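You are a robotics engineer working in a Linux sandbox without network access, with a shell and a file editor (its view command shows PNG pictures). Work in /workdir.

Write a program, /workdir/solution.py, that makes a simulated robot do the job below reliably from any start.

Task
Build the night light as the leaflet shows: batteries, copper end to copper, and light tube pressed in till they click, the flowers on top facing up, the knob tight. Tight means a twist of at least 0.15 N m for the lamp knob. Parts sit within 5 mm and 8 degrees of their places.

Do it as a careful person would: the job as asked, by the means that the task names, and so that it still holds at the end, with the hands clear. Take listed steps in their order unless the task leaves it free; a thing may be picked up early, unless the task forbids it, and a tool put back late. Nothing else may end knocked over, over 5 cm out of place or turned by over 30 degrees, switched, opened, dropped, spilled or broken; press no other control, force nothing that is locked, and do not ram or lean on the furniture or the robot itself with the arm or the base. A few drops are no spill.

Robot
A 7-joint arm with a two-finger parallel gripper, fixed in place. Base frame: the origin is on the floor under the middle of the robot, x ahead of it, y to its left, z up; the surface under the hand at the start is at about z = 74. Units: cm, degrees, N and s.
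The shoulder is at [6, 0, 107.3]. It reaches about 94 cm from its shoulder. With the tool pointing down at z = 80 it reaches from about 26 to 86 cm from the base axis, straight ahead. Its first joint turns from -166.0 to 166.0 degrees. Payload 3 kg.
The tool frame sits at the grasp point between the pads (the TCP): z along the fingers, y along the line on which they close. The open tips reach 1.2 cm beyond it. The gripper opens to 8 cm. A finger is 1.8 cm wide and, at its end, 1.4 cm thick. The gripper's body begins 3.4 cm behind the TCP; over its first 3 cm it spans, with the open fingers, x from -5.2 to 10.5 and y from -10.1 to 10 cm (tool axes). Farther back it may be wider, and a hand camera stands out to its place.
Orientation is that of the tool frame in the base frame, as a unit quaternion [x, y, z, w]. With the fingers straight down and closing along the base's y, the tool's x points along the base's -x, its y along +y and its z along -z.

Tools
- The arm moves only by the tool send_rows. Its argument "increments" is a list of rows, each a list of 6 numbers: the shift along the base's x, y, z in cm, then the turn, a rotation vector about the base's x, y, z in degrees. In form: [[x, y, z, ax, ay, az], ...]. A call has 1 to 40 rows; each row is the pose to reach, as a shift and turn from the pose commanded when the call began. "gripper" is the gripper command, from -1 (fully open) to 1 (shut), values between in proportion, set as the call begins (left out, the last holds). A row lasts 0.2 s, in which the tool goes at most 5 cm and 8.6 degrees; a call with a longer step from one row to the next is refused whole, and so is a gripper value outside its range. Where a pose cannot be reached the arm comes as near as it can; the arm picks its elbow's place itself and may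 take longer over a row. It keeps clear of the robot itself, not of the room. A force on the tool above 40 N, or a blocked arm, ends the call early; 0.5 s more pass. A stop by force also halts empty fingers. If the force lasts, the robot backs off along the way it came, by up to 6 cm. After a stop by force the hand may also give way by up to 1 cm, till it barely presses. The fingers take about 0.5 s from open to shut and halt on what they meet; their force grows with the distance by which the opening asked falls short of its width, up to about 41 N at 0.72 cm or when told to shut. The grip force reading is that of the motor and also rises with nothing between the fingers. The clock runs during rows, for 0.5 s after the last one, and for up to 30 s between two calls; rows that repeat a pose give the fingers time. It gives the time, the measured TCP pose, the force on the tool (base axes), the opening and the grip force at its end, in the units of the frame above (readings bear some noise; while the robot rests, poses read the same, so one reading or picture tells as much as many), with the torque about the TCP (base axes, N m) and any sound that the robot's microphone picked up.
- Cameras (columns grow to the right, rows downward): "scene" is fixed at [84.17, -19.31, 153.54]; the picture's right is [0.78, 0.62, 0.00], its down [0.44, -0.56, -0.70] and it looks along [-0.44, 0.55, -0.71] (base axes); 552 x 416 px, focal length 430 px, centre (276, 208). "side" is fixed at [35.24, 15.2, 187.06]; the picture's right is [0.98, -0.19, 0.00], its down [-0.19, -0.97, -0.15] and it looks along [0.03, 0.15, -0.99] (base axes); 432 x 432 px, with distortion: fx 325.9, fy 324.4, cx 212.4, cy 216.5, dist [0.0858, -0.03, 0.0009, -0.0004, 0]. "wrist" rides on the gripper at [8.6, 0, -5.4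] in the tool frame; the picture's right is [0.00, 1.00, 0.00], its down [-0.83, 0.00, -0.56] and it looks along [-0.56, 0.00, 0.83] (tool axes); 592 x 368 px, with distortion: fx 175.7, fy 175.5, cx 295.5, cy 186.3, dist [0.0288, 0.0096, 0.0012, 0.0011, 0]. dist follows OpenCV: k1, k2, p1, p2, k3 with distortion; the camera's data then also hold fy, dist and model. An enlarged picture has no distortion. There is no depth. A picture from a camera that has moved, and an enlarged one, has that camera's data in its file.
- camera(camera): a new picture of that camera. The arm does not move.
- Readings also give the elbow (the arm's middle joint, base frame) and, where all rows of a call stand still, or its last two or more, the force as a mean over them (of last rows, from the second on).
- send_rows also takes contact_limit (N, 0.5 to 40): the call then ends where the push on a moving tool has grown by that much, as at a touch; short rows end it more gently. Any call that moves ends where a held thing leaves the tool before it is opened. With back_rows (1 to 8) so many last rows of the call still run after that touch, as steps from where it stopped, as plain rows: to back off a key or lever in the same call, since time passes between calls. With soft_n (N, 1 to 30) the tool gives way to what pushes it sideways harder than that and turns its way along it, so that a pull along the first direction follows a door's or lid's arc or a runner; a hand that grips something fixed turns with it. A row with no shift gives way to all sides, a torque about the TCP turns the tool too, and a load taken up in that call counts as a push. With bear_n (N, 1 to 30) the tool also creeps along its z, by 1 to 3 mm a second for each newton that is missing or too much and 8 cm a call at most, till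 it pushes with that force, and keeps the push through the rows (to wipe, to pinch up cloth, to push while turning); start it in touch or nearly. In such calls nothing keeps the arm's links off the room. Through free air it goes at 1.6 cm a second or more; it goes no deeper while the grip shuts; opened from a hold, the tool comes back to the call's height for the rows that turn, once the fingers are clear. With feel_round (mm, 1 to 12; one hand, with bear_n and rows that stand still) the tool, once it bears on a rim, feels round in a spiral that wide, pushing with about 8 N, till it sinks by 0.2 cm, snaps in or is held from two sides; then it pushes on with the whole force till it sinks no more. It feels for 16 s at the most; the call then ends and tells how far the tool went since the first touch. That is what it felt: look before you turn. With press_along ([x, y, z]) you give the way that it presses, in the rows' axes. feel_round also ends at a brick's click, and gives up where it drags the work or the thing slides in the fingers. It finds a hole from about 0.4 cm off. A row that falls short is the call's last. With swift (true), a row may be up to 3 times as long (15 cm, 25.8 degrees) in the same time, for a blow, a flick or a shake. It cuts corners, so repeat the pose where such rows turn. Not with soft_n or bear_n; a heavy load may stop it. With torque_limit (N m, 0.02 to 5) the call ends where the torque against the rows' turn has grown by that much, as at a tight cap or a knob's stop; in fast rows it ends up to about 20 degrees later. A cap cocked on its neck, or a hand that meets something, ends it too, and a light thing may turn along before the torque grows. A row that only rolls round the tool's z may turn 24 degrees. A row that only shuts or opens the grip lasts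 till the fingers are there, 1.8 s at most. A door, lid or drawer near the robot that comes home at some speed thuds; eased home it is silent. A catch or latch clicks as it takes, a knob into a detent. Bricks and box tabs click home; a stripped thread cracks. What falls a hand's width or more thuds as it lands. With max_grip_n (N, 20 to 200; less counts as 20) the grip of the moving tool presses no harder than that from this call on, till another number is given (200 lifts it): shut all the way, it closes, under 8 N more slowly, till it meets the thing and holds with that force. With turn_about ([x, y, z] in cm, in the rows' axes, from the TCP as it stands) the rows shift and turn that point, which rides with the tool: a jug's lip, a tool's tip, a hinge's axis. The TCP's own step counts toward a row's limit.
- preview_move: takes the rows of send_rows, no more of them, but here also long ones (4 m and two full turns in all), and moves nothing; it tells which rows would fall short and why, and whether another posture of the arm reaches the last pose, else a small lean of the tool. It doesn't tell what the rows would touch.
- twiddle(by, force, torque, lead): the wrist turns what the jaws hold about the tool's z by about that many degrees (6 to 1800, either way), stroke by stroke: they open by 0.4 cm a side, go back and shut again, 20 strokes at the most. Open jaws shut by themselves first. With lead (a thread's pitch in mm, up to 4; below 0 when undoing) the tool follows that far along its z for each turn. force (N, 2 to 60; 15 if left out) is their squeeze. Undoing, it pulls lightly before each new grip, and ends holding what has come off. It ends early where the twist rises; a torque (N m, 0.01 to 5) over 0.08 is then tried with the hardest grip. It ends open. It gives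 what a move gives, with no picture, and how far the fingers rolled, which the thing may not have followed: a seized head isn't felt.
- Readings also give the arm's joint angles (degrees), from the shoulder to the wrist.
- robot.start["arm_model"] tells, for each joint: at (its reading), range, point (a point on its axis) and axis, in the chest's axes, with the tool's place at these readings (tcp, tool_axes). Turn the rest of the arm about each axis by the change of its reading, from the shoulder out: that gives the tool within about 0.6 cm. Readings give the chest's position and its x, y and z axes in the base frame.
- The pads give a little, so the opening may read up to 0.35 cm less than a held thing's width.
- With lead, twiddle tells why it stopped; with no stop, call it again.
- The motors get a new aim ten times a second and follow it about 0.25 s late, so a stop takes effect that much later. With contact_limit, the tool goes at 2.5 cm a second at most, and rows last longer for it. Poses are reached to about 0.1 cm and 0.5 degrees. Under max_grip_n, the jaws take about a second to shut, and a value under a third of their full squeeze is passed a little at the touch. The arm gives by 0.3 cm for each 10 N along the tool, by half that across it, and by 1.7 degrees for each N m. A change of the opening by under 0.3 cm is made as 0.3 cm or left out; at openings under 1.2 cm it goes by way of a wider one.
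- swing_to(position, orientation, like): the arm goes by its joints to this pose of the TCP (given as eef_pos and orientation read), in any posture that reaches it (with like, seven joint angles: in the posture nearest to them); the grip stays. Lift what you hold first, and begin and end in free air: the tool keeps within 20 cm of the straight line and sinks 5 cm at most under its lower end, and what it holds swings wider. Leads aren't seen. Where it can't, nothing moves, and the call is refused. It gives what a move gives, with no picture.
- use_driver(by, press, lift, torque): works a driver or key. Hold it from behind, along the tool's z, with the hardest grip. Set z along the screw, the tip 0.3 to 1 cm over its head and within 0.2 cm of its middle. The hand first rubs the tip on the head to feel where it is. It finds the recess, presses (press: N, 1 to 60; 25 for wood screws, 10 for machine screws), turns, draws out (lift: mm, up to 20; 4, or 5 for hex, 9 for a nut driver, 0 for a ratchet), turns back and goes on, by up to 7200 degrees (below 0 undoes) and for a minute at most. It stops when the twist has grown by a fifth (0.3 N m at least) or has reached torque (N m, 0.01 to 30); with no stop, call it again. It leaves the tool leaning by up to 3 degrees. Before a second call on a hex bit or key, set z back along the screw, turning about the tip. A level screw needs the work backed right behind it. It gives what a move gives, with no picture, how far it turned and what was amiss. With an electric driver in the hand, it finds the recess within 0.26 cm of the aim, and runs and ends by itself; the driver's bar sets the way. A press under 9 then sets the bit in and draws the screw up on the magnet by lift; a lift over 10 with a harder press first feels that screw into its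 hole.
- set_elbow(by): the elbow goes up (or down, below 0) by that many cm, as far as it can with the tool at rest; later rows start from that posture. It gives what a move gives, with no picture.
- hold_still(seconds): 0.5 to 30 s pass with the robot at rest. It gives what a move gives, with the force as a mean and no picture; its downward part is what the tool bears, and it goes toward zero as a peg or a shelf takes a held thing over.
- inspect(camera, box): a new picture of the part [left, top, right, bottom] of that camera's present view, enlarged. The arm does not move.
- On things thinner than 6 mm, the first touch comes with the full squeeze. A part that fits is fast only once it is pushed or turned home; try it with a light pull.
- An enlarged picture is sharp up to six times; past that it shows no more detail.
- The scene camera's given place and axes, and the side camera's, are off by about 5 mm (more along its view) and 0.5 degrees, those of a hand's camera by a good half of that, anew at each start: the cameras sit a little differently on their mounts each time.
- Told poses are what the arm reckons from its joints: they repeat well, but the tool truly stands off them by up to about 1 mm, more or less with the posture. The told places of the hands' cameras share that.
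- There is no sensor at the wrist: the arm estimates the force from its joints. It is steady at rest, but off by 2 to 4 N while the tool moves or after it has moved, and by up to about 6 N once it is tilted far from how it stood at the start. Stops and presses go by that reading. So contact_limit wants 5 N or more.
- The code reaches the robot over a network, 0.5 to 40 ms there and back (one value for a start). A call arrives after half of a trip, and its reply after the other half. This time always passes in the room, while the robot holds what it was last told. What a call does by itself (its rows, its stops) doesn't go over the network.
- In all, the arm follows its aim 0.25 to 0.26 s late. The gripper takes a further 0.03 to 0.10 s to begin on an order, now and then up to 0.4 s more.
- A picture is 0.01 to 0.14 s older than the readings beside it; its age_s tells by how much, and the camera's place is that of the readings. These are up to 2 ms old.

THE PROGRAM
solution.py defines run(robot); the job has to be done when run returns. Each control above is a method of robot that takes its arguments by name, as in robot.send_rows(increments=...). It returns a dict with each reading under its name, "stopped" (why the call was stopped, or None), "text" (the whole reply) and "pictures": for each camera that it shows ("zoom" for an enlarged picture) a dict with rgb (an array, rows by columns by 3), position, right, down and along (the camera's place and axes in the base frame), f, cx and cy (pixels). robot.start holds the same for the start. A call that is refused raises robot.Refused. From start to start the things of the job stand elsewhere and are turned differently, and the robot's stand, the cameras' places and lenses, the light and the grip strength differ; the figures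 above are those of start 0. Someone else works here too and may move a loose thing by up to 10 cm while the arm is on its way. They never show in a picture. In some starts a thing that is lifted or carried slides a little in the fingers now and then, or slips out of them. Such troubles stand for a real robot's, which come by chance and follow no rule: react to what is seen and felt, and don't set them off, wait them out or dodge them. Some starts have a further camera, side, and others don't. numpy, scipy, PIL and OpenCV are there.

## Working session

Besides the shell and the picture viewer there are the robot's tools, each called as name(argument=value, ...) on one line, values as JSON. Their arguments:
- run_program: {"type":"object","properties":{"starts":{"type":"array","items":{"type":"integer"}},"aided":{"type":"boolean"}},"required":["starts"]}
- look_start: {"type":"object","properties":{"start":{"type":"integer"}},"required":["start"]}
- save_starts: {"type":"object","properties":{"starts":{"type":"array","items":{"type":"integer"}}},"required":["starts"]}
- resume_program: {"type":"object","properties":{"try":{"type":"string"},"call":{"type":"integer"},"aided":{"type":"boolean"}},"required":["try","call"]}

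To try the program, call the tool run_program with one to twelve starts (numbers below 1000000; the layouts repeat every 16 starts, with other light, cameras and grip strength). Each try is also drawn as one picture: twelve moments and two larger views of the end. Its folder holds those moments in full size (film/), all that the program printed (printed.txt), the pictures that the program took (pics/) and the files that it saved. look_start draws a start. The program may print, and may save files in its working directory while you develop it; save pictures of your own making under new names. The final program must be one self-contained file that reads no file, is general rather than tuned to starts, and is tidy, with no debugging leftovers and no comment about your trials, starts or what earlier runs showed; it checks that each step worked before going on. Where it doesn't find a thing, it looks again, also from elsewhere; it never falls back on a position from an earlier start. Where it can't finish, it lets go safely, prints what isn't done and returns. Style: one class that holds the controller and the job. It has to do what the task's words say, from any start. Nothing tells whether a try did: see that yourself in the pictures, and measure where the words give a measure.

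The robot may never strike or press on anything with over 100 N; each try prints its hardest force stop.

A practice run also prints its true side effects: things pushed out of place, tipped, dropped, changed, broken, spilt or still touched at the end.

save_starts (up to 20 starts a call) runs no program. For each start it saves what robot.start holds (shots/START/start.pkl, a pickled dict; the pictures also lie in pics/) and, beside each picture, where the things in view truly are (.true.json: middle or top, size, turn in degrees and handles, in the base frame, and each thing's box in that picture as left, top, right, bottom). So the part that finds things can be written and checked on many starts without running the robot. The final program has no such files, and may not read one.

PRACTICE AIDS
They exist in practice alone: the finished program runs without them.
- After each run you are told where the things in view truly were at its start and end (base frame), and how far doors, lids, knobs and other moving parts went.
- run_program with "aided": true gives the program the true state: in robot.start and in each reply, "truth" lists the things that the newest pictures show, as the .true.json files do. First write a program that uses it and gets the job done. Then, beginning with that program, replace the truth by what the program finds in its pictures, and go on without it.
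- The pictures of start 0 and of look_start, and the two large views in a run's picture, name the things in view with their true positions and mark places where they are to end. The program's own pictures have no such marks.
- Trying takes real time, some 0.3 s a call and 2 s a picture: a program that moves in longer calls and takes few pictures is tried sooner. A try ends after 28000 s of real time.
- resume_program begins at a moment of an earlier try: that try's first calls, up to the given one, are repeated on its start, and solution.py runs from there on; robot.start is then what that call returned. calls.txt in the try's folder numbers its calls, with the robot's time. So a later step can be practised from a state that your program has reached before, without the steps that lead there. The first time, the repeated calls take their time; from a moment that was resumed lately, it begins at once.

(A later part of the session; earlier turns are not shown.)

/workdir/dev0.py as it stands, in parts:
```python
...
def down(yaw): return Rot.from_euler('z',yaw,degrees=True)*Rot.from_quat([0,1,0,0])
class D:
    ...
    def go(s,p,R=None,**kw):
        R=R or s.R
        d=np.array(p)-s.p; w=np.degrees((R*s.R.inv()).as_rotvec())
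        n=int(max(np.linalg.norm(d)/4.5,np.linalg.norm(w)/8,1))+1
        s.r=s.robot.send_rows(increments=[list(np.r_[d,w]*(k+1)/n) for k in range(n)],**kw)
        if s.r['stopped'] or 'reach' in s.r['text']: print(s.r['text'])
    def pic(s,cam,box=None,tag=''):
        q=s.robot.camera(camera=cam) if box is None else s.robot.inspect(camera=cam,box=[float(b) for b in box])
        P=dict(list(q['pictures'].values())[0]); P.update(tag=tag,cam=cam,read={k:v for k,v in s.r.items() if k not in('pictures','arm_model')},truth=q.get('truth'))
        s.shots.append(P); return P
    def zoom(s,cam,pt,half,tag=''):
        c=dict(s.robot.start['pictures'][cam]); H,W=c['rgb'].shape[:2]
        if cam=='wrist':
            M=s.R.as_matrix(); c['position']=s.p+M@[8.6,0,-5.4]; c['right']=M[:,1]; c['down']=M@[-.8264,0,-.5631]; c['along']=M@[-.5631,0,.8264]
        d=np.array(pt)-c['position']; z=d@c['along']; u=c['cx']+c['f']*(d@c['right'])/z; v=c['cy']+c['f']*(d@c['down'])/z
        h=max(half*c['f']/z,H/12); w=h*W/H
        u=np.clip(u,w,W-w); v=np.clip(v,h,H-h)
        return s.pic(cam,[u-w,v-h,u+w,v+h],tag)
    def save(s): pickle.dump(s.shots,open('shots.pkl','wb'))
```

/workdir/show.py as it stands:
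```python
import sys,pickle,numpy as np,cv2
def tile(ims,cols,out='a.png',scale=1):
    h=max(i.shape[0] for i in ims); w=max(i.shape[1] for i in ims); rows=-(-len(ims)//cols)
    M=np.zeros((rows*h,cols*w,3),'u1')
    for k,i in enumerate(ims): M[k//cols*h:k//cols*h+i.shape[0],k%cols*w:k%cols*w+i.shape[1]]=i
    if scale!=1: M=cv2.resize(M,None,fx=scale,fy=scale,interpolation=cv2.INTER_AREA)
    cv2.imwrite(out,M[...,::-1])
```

```bash
cd /workdir; cat > core.py <<'E'
from types import SimpleNamespace
import cv2
import numpy as np
from scipy.spatial.transform import Rotation as Rot

UP = np.array([0.0, 0.0, 1.0])

def unit(v):
    v = np.asarray(v, float)
    return v / np.maximum(np.linalg.norm(v, axis=-1, keepdims=True), 1e-12)

def turn(axis, degrees):
    return Rot.from_rotvec(unit(axis) * np.radians(degrees)).as_matrix()

def pose(rotation=None, place=(0, 0, 0)):
    T = np.eye(4)
    if rotation is not None:
        T[:3, :3] = rotation
    T[:3, 3] = place
    return T

def carry(T, points):
    return np.asarray(points, float) @ T[:3, :3].T + T[:3, 3]

def nudged(T, x):
    """T shifted by x[:3] and turned by x[3:] (radians), both in its own axes."""
    return T @ pose(cv2.Rodrigues(np.asarray(x[3:6], float))[0], x[:3])

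MOUNT = pose(np.array([[0, -0.8269, -0.5624], [1, 0, 0], [0, -0.5624, 0.8269]]), (8.6, 0, -5.43))

def make_view(pic, fix=np.eye(4), on_hand=True):
    told = pose(np.column_stack([pic["right"], pic["down"], pic["along"]]), pic["position"])
    rgb = np.asarray(pic["rgb"])
    lab = cv2.cvtColor(cv2.GaussianBlur(rgb.astype(np.float32) / 255, (0, 0), 0.8), cv2.COLOR_RGB2Lab)
    return SimpleNamespace(rgb=rgb, lab=lab, told=told, pose=told @ fix, f=np.array([pic["f"], pic.get("fy", pic["f"])]),
                           centre=np.array([pic["cx"], pic["cy"]]) - 0.5, dist=np.asarray(pic.get("dist", np.zeros(5)), float),
                           size=np.array(rgb.shape[1::-1]), tool=told @ np.linalg.inv(MOUNT) if on_hand else None)

def project(view, points):
    q = (np.asarray(points, float) - view.pose[:3, 3]) @ view.pose[:3, :3]
    xy = q[..., :2] / np.maximum(q[..., 2:], 1e-3)
    if view.dist.any():
        k1, k2, p1, p2, k3 = view.dist
        x, y = xy[..., 0], xy[..., 1]
        r2 = x * x + y * y
        g = 1 + r2 * (k1 + r2 * (k2 + r2 * k3))
        xy = np.stack([x * g + 2 * p1 * x * y + p2 * (r2 + 2 * x * x), y * g + p1 * (r2 + 2 * y * y) + 2 * p2 * x * y], -1)
    return xy * view.f + view.centre

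def rays(view, pixels):
    xy = (np.asarray(pixels, float).reshape(-1, 2) - view.centre) / view.f
    if view.dist.any():
        xy = cv2.undistortPoints(xy[:, None], np.eye(3), view.dist)[:, 0]
    return unit(np.c_[xy, np.ones(len(xy))] @ view.pose[:3, :3].T)

def at_height(view, pixels, z):
    d = rays(view, pixels)
    return view.pose[:3, 3] + d * ((z - view.pose[2, 3]) / d[:, 2])[:, None]

def sample(image, pixels):
    p = np.asarray(pixels, np.float32)
    return cv2.remap(image, p[..., 0], p[..., 1], cv2.INTER_LINEAR, borderMode=cv2.BORDER_REPLICATE)

def snap(view, points, tangents, reach):
    """Search across each predicted edge point for the picture's edge."""
    uv = project(view, points)
    t = unit(project(view, points + 0.01 * tangents) - uv)
    n = np.c_[-t[:, 1], t[:, 0]]
    steps = np.arange(-np.ceil(reach) - 2, np.ceil(reach) + 2.5)
    line = uv[:, None] + steps[None, :, None] * n[:, None]
    profile = sum(sample(view.lab, line + k * t[:, None]) for k in (-1.5, 0, 1.5)) / 3
    g = np.linalg.norm(profile[:, 2:] - profile[:, :-2], axis=2)
    mid = g[:, 1:-1]
    peak = (mid >= g[:, :-2]) & (mid > g[:, 2:])
    worth = peak * mid / (mid + 8) * np.exp(-0.7 * (steps[2:-2] / reach) ** 2)
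    k = worth.argmax(1)
    i = np.arange(len(k))
    a, b, c = g[i, k], g[i, k + 1], g[i, k + 2]
    offset = steps[k + 2] + np.clip(0.5 * (a - c) / np.minimum(a - 2 * b + c, -1e-6), -0.5, 0.5)
    inside = np.all((uv > 3) & (uv < view.size - 4), axis=1)
    return uv + offset[:, None] * n, n, peak[i, k] * inside * b ** 2 / (b ** 2 + 16), inside

def fit_edges(views, outline, x0, spread, reaches):
    """outline(x, view) -> points, tangents, seen"""
    x = np.array(x0, float)
    spread = np.asarray(spread, float)
    for reach in reaches:
        marks = []
        for view in views:
            points, tangents, seen = outline(x, view)
            uv, n, weight, inside = snap(view, points, tangents, reach)
            marks.append((view, uv, n, weight * seen))
        def misfit(x):
            return np.concatenate([np.sum((project(view, outline(x, view)[0]) - uv) * n, 1) for view, uv, n, _ in marks])
        weight = np.concatenate([m[3] for m in marks])
        r = misfit(x)
        J = np.column_stack([(misfit(x + 1e-3 * s * e) - r) * 1e3 for s, e in zip(spread, np.eye(len(x)))])
        step = np.zeros(len(x))
        for scale in (reach, reach / 2, reach / 4, reach / 4):
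            w = weight / (1 + ((r + J @ step) / max(scale, 0.5)) ** 2) ** 2 / max(scale, 1.0) ** 2
            step = -np.linalg.solve(J.T @ (w[:, None] * J) + np.eye(len(x)), J.T @ (w * r) + (x - x0) / spread)
        x = x + step * spread
    r = r + J @ step
    return x, r, weight, marks

def circle(r, h, n=60):
    a = np.linspace(0, 2 * np.pi, n, endpoint=False)
    return np.c_[r * np.cos(a), r * np.sin(a), np.full(n, h)], np.c_[-np.sin(a), np.cos(a), np.zeros(n)]

def draw(view, P, seen=None, color=(0, 255, 0), im=None):
    im = view.rgb.copy() if im is None else im
    uv = project(view, P)
    for p in (uv if seen is None else uv[seen > 0]):
        if np.all(np.abs(p) < 3000): cv2.circle(im, tuple(np.round(p * 16).astype(int)), 12, color, -1, cv2.LINE_AA, 4)
    return im
E
cat > cal1.py <<'E'
from core import *
import pickle,sys
from show import tile
np.set_printoptions(precision=3,suppress=True,linewidth=200)
RES={}
for s in (0,3,5,7):
    S=pickle.load(open(f'runs/006_start{s}/shots.pkl','rb'))
    f=[t for t in S[4]['truth'] if t['name']=='lamp foot'][0]; c=np.array(f['centre'])
    V=[make_view(P) for P in S[3:]]
    # x: cam(6), cx,cy, h rim, z top, r sock, r bore..., 
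    def outline(x,v):
        v.pose=nudged(v.told,x[:6])
        P1,T1=circle(x[11],x[8],90); P2,T2=circle(x[10],x[9],60)
        P=np.vstack([P1,P2])+[x[6],x[7],0]; T=np.vstack([T1,T2])
        away=np.sum((P-v.pose[:3,3])[:,:2]*(P[:,:2]-x[6:8]),1)>0
        return P,T,away|(np.arange(len(P))>=90)*0
    x0=np.r_[np.zeros(6),c[:2],75.3,79.5,1.0,6.1]
    sp=np.r_[[.3]*3,[.006]*3,.2,.2,.3,.01,.1,.01]
    x,r,w,m=fit_edges(V,outline,x0,sp,[25,20,15,10,6,4,3,2,2])
    print(s,x[:3],np.degrees(x[3:6]),x[6:8]-c[:2],x[8:],np.median(abs(r[w>.5])))
    RES[s]=x
    if s==3: tile([draw(v,*outline(x,v)[::2]) for v in V[:6]],3)
pickle.dump(RES,open('cal1.pkl','wb'))
E
python3 cal1.py
```

```text
0 [-0.128 -0.319 -0.254] [-0.138 -0.082 -0.054] [-0.001  0.074] [75.533 79.5    1.051  6.095] 0.18943039476493506
3 [ 0.083 -0.301 -0.265] [0.022 0.176 0.206] [-0.125  0.044] [75.553 79.5    1.051  6.092] 0.2845832614380767
5 [-0.024  0.24  -0.184] [0.033 0.122 0.032] [0.002 0.002] [75.537 79.499  1.054  6.097] 0.3306995649275919
7 [-0.028 -0.051  0.124] [-0.089 -0.088 -0.147] [-0.091  0.102] [75.549 79.5    1.044  6.092] 0.213564546950405
```

View /workdir/a.png

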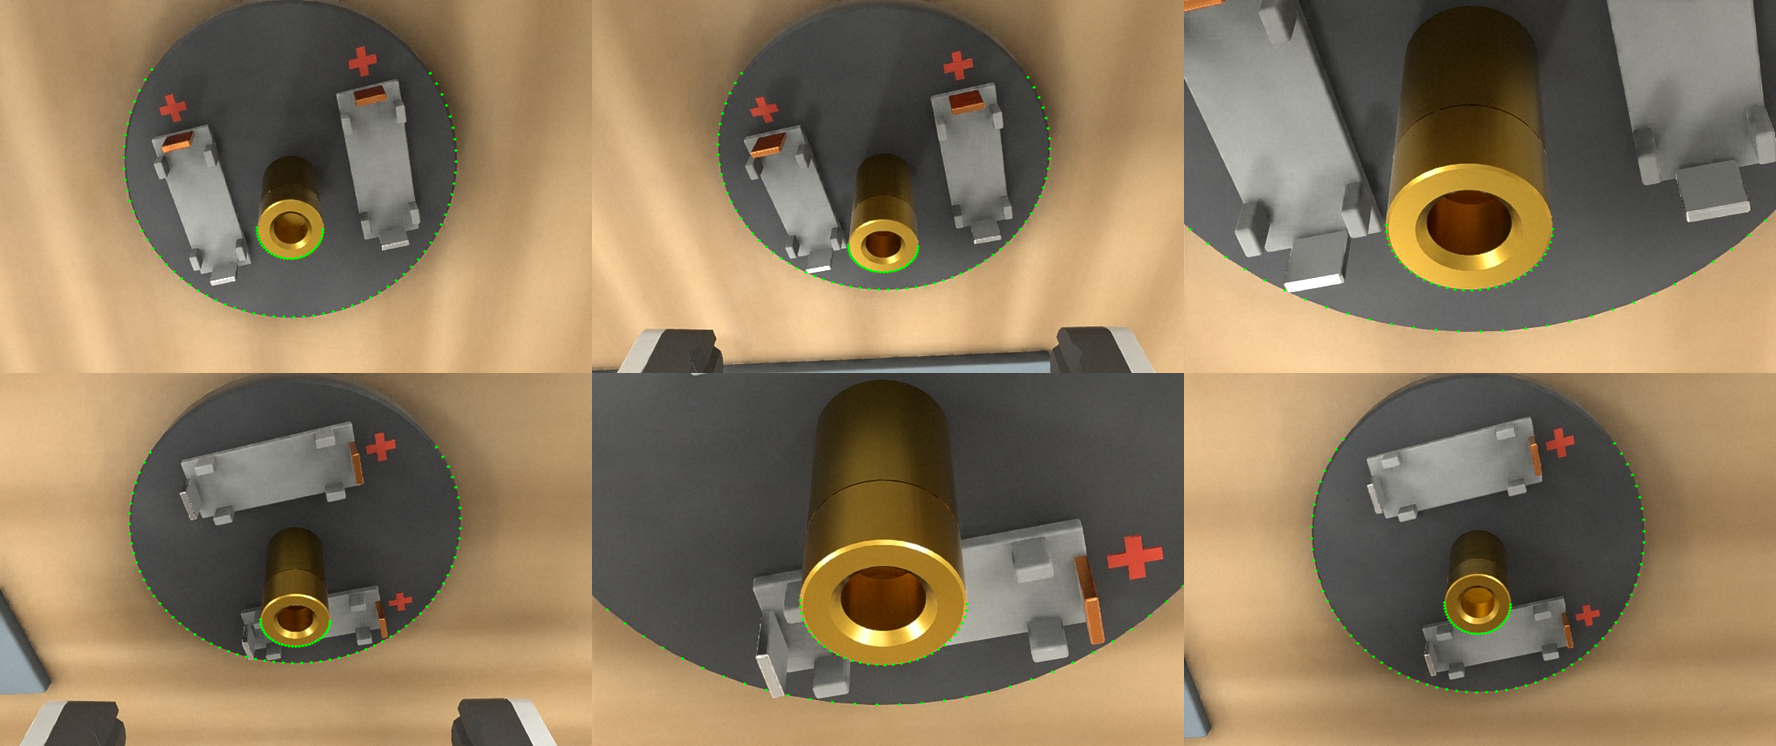

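```bash
cd /workdir; cat >> show.py <<'E'
def ortho(view,T,half,n=560,step=1,hy=None):
    from core import project,sample,carry
    a=(np.arange(n)-(n-1)/2)*2*half/n
    A,B=np.meshgrid(a,-a)
    X=carry(T,np.stack([A,B,0*A],-1))
    im=sample(view.rgb,project(view,X)).copy()
    o=im.copy()
    for k in np.arange(-20,20,step):
        x=int(round((k+half)/2/half*n-.5)); cv2.line(o,(x,0),(x,n),(0,255,255),1); cv2.line(o,(0,n-1-x),(n,n-1-x),(0,255,255),1)
    im=cv2.addWeighted(im,.75,o,.25,0)
    for k in np.arange(-20,20,step):
        x=int(round((k+half)/2/half*n-.5)); cv2.putText(im,f'{k:g}',(x,12),0,.35,(255,0,0)); cv2.putText(im,f'{k:g}',(0,n-1-x),0,.35,(255,0,0))
    return im
E
cat > cal2.py <<'E'
from core import *
from show import *
RES=pickle.load(open('cal1.pkl','rb'))
ims=[]
s=3; x=RES[s]; S=pickle.load(open(f'runs/006_start{s}/shots.pkl','rb')); fix=nudged(np.eye(4),x[:6])
for k,z in ((3,75.6),(4,75.8),(6,75.8)):
    ims.append(ortho(make_view(S[k],fix),pose(turn(UP,54),[x[6],x[7],z]),6.2))
v=make_view(S[6],fix)
ims.append(ortho(v,pose(turn(UP,54)@turn([0,0,1],90)@turn([1,0,0],90),np.r_[x[6:8],76]+turn(UP,54)@[-3.2-.7,0,0]),3.5,step=.5))
for s in (0,5):
    x=RES[s]; S=pickle.load(open(f'runs/006_start{s}/shots.pkl','rb')); fix=nudged(np.eye(4),x[:6])
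    v=make_view(S[1],fix)
    ims.append(ortho(v,v.tool@pose(np.array([[0,0,1],[1,0,0],[0,1,0.]]),[.875,-5,0]),1.5,step=.25))
tile(ims,3)
E
python3 cal2.py
```

```text
(no output)
```

View /workdir/a.png

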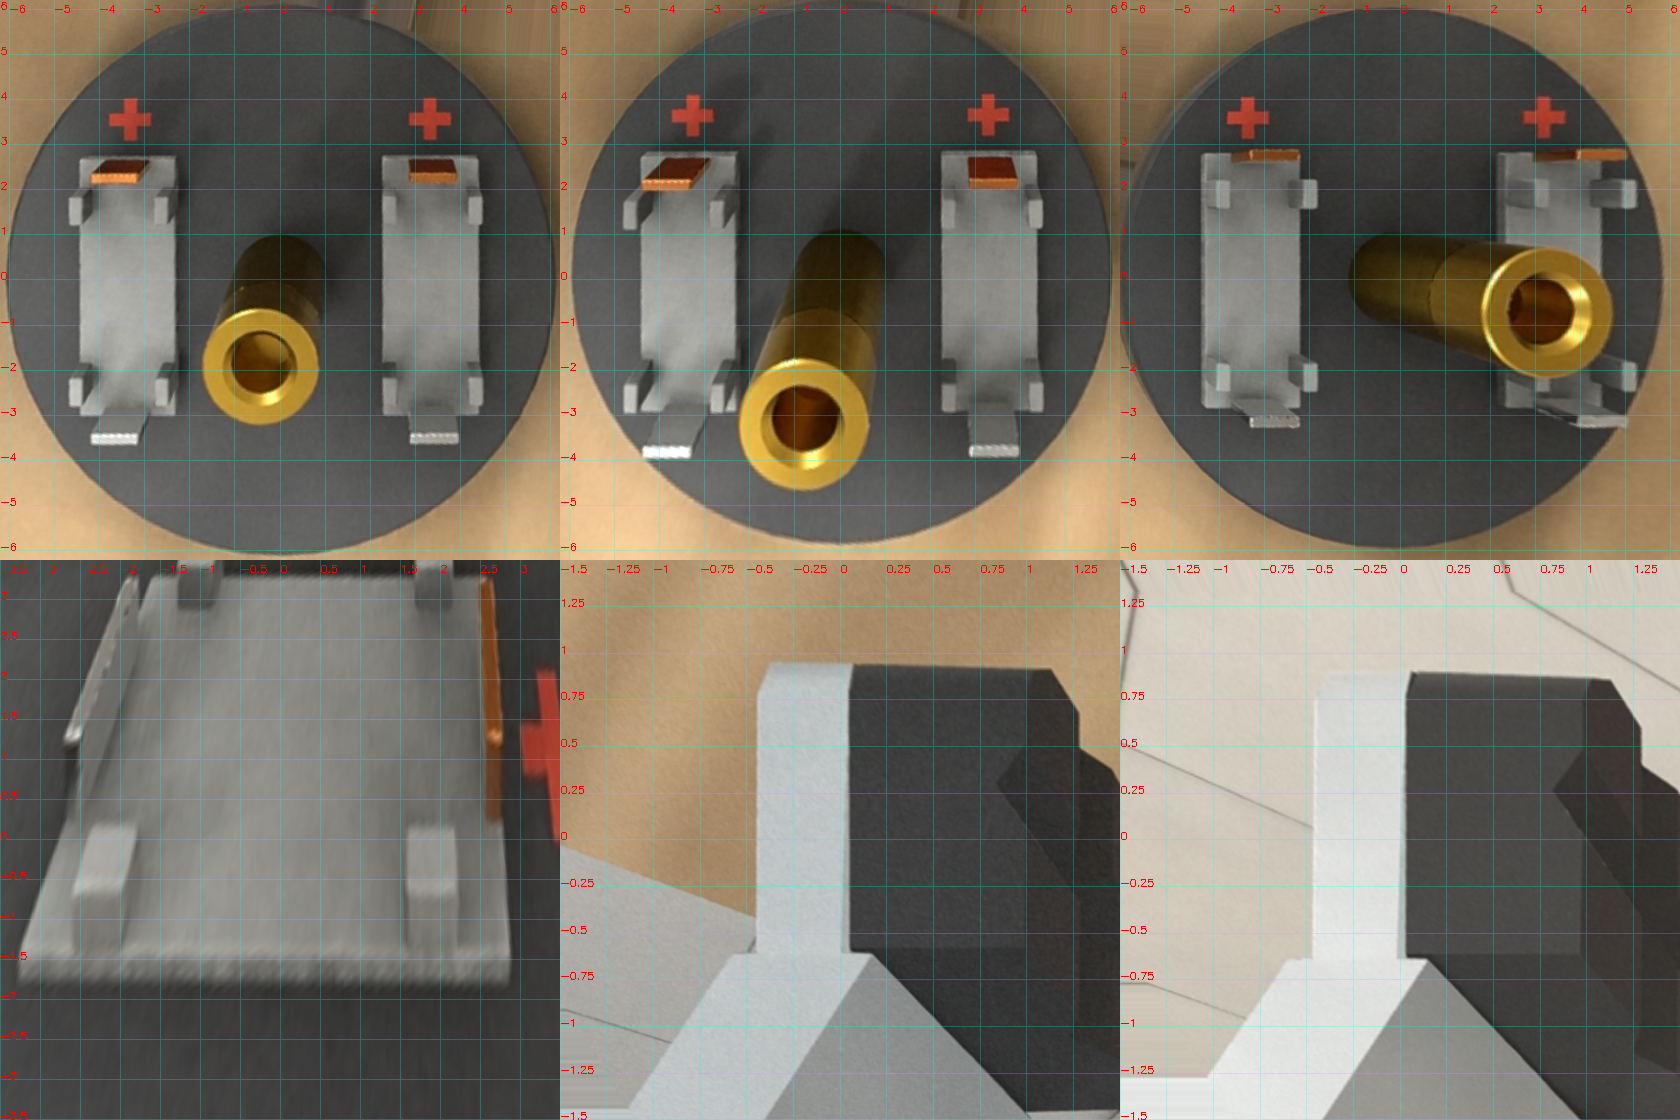

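```bash
cd /workdir
cat > solution.py <<'E'
import sys; sys.path.insert(0,'/workdir')
from dev0 import *
import core
def run(robot):
    d=D(robot); T={t['name']:np.array(t['centre']) for t in robot.start['truth']}
    T['knob']=core.at_height(core.make_view(robot.start['pictures']['scene']),[[245.5,108.5]],76)[0]; print(T['knob'])
    d.go([*d.p[:2],102])
    for name,half,zs in (('battery cover',6,(84,)),('light tube',7,(92,)),('fibre washer',2,(81,)),('knob',2,(81,)),('lamp battery',3,(81,)),('green ring',2,(81,))):
        c=T[name]; az=np.degrees(np.arctan2(c[1],c[0]-6))
        d.go([*d.p[:2],95]); d.go([*c[:2],95],down(az))
        for rel,back in (((0,0),(0,8)) if name!='green ring' else ((90,0),(90,8))):
            R=down(az+rel); b=R.as_matrix()[:,0]*back
            z=zs[0]
            if name in('fibre washer','lamp battery','knob'): z=86
            d.go([*d.p[:2],95]);d.go([*(c+b)[:2],95],R); d.go([*(c+b)[:2],z])
            d.zoom('wrist',c,half,name)
            if name=='light tube': d.zoom('wrist',c+[0,0,5],1,name); d.zoom('wrist',c+[0,0,-5],1,name)
    d.save()
E
```

```text
(no output)
```

run_program(starts=[0], aided=true)

```text
start 0: the program ran to its end; ended at 59 s after 65 calls; force stops 0; side effects: none; picture: runs/007_start0/film.png
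truly, at the start (base frame, cm): lamp foot middle [46.0, 50.6, 76.7], turned -118.0 degrees; battery cover middle [27.0, 64.3, 76.7], turned 143.0 degrees; red ring middle [55.2, 15.3, 75.7], turned 160.0 degrees; mirror disc middle [64.7, 10.0, 81.2], turned -44.0 degrees; orange ring middle [59.4, 42.2, 74.9], turned 59.0 degrees; mirror disc middle [68.6, 14.1, 81.2], turned -44.0 degrees; yellow ring middle [60.2, 7.7, 75.4], turned 100.0 degrees; mirror disc middle [72.5, 18.1, 81.2], turned -44.0 degrees; green ring middle [62.7, 31.6, 75.7], turned 0.0 degrees; mirror disc middle [76.4, 22.1, 81.2], turned -44.0 degrees; blue ring middle [57.6, 20.6, 75.7], turned 24.0 degrees; violet flower disc middle [80.3, 26.2, 81.2], turned -44.0 degrees; fibre washer middle [10.5, 64.2, 75.9], turned -49.0 degrees; lamp battery middle [3.9, 63.1, 75.5], turned -20.0 degrees; lamp battery middle [7.4, 69.3, 75.5], turned -89.0 degrees; light tube middle [18.6, 57.3, 81.3], turned -49.0 degrees
truly, at the end (base frame, cm): lamp foot middle [46.0, 50.6, 76.7], turned -118.0 degrees; battery cover middle [27.0, 64.3, 76.7], turned 143.0 degrees; red ring middle [55.2, 15.3, 75.7], turned 160.0 degrees; mirror disc middle [64.7, 10.0, 81.2], turned -44.0 degrees; orange ring middle [59.4, 42.2, 74.9], turned 59.0 degrees; mirror disc middle [68.6, 14.1, 81.2], turned -44.0 degrees; yellow ring middle [60.2, 7.7, 75.4], turned 100.0 degrees; mirror disc middle [72.5, 18.1, 81.2], turned -44.0 degrees; green ring middle [62.7, 31.6, 75.7], turned 0.0 degrees; mirror disc middle [76.4, 22.1, 81.2], turned -44.0 degrees; blue ring middle [57.6, 20.6, 75.7], turned 24.0 degrees; violet flower disc middle [80.3, 26.2, 81.2], turned -44.0 degrees; fibre washer middle [10.5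, 64.2, 75.9], turned -49.0 degrees; lamp battery middle [4.0, 63.0, 75.5], turned -20.0 degrees; lamp battery middle [7.4, 69.4, 75.5], turned -89.0 degrees; light tube middle [18.6, 57.3, 81.3], turned -49.0 degrees
[ 0.20069959 70.90565054 76.        ]
```

```bash
cd /workdir; python3 - <<'E'
from show import *
S=pickle.load(open('runs/007_start0/shots.pkl','rb'))
tile([s['rgb'] for s in S],4,scale=.8)
E
```

```text
(no output)
```

View /workdir/a.png

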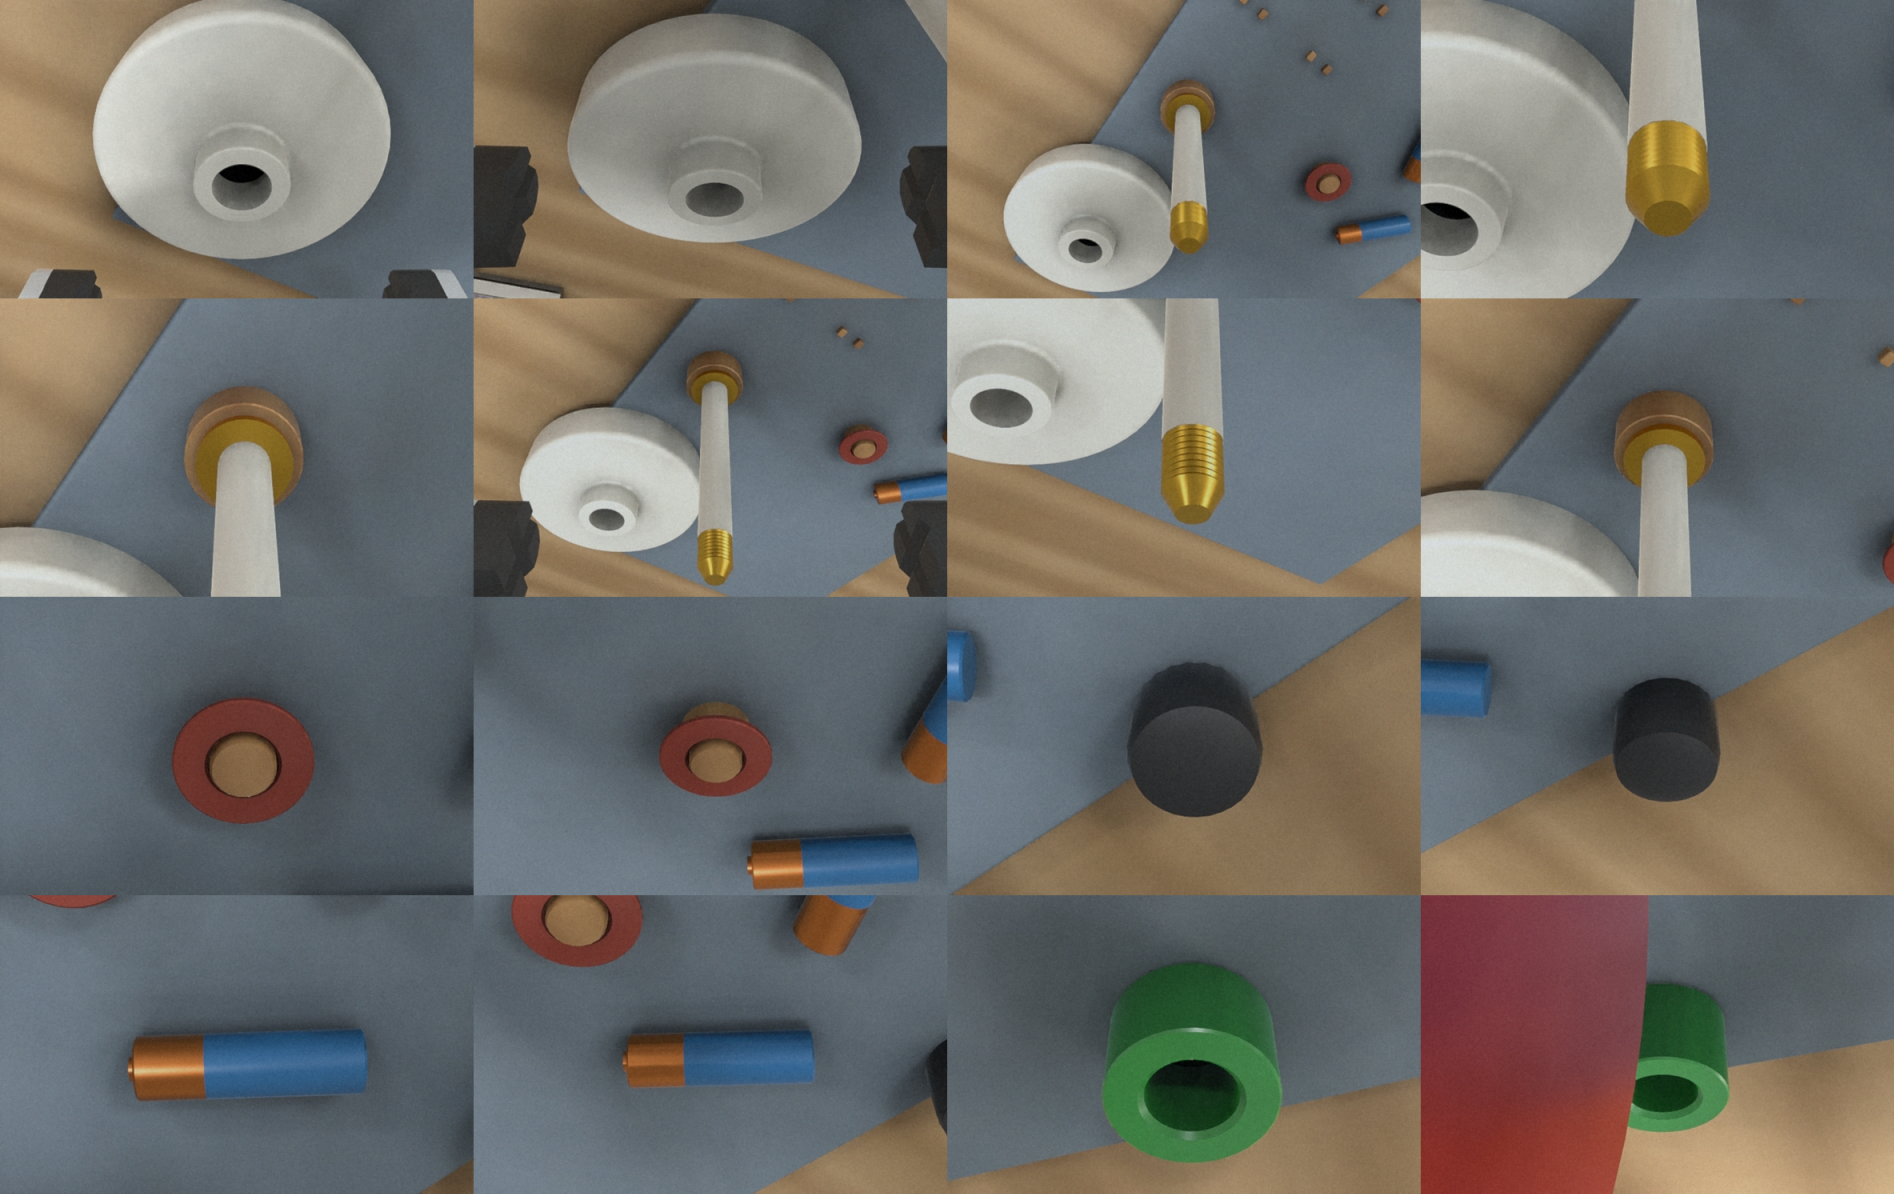

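```bash
cd /workdir; cat > dims.py <<'E'
from core import *
from show import *
np.set_printoptions(precision=3,suppress=True,linewidth=200)
x=pickle.load(open('cal1.pkl','rb'))[0]; fix=nudged(np.eye(4),x[:6])
S=pickle.load(open('runs/007_start0/shots.pkl','rb')); V=[make_view(p,fix) for p in S]
def side(v,c,half,step):
    d=v.pose[:3,3]-c; d[2]=0; d=unit(d); r=np.cross(UP,d)
    return ortho(v,pose(np.column_stack([r,UP,d]),c),half,step=step)
def arcs(v,c,circs):
    im=v.rgb.copy()
    for r,h in circs: im=draw(v,circle(r,h,40)[0]+[c[0],c[1],0],im=im,color=(255,0,255))
    return im
def fitc(views,c,circs,part,reach=(8,6,4,3,2,2),sp=.1):
    def outline(x,v):
        Ps,Ts,Ss=[],[],[]
        for k in range(len(circs)):
            P,T=circle(x[2+2*k],x[3+2*k],90); n=P[:,:2]/x[2+2*k]; P=P+[x[0],x[1],0]
            a=np.sum(unit((P-v.pose[:3,3])[:,:2])*n,1)
            Ps.append(P);Ts.append(T);Ss.append({'a':a>-2,'f':a>0.0,'n':a<-.1}[part[k]])
        return np.vstack(Ps),np.vstack(Ts),np.concatenate(Ss)
    x0=np.r_[c[:2],np.ravel(circs)]
    x,r,w,m=fit_edges(views,outline,x0,np.full(len(x0),sp),reach)
    print(x[:2],x[2:].reshape(-1,2).tolist() and x[2:].reshape(-1,2).round(3).tolist(),np.median(abs(r[w>.3])))
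    return [draw(v,*outline(x,v)[::2],color=(255,0,255)) for v in views]
ims=[]
ims+=fitc(V[0:2],[27,64.35],[(5.8,76.9),(5.9,74.8),(1.8,78.6),(1.15,78.6)],'fnfa',reach=(12,10,8,6,4,3,2,2))
ims+=fitc([V[3],V[6]],[18.6,57.35],[(.3,87.5),(.6,86.9),(.6,85.4)],'ann',reach=(20,15,12,10,8,6,4,3,2,2))
ims+=fitc([V[4],V[7]],[18.6,57.35],[(1.3,76.5),(1.6,74.8)],'nn')
ims+=fitc(V[8:10],[10.5,64.25],[(1.5,76),(.78,76)],'aa')
ims+=fitc(V[10:12],[.2,70.9],[(1.3,76.9),(1.3,74.8)],'an',reach=(40,30,20,15,12,10,8,6,4,3,2,2),sp=.5)
ims+=fitc(V[14:16],[62.7,31.6],[(1.4,76.6),(1.4,74.8),(.85,76.6),(.75,76.5)],'fnaf',reach=(6,4,3,2,2))
tile(ims,4,scale=.8)
E
python3 dims.py
```

```text
[26.953 64.339] [[5.86, 77.048], [5.9, 74.795], [1.782, 78.642], [1.095, 78.688]] 0.1740357099586312
[18.569 57.363] [[0.377, 87.56], [0.7, 87.076], [0.684, 85.859]] 0.28129417111072924
[18.568 57.406] [[1.306, 76.487], [1.62, 74.838]] 0.30756401485751134
[10.491 64.257] [[1.501, 75.98], [0.811, 76.037]] 0.16540768646147153
[ 0.138 70.604] [[1.3, 76.7], [1.394, 74.855]] 0.4083734997574842
[62.662 31.699] [[1.399, 76.57], [1.413, 74.836], [0.85, 76.605], [0.755, 76.491]] 0.13758621723790876
```

View /workdir/a.png

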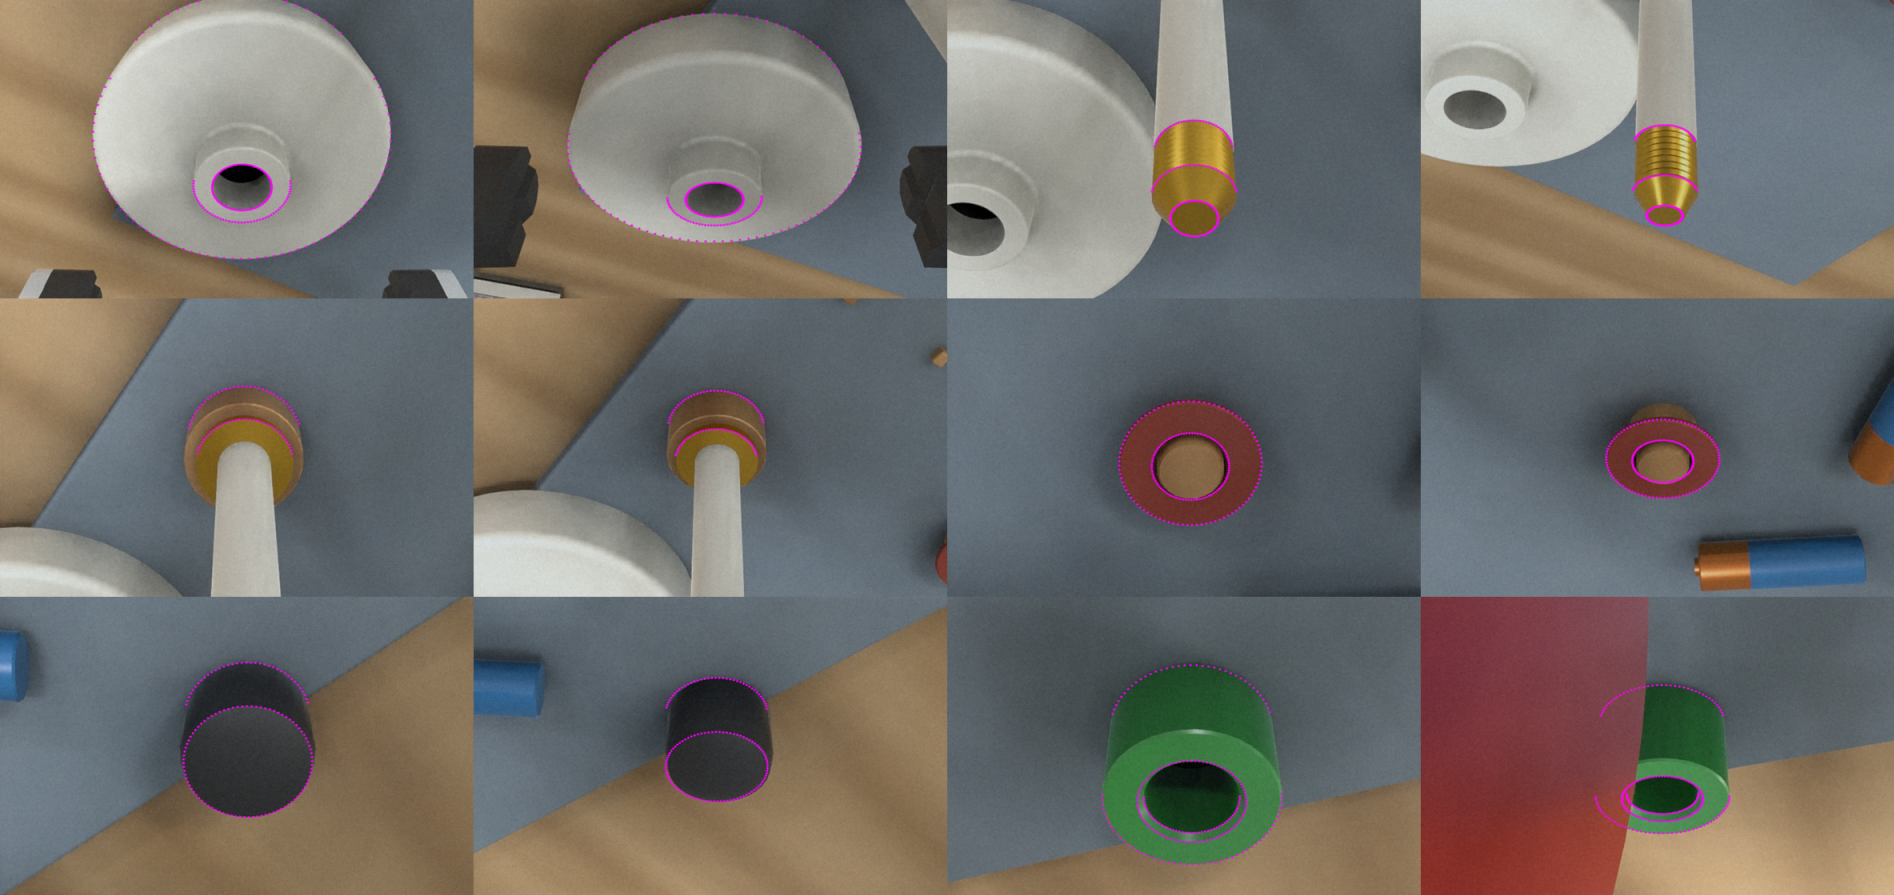

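```bash
cd /workdir
cat > solution.py <<'E'
import sys; sys.path.insert(0,'/workdir')
from dev0 import *
def run(robot):
    d=D(robot); import json,glob
    T={t['name']:np.array(t['centre']) for t in robot.start['truth']}
    c=T['lamp foot'] if 'lamp foot' in T else np.array([50,50,76]); az=np.degrees(np.arctan2(c[1],c[0]-6))
    for a,r,z,rel in ((26,52,108,0),(0,52,108,0),(-28,52,108,0),(-28,68,104,90)):
        A=np.radians(az+a); p=[6+r*np.cos(A),r*np.sin(A),z]; R=down(az+a+rel)
        d.r=robot.swing_to(position=p,orientation=list(R.as_quat()),like=[az+a,0,0,120,0,60,-rel])
        d.pic('wrist',tag='wide')
        d.pic('wrist',[118,0,474,221],tag='half')
        if a==0: d.pic('wrist',[181,205,411,348],'fingers')
    d.save()
E
```

```text
(no output)
```

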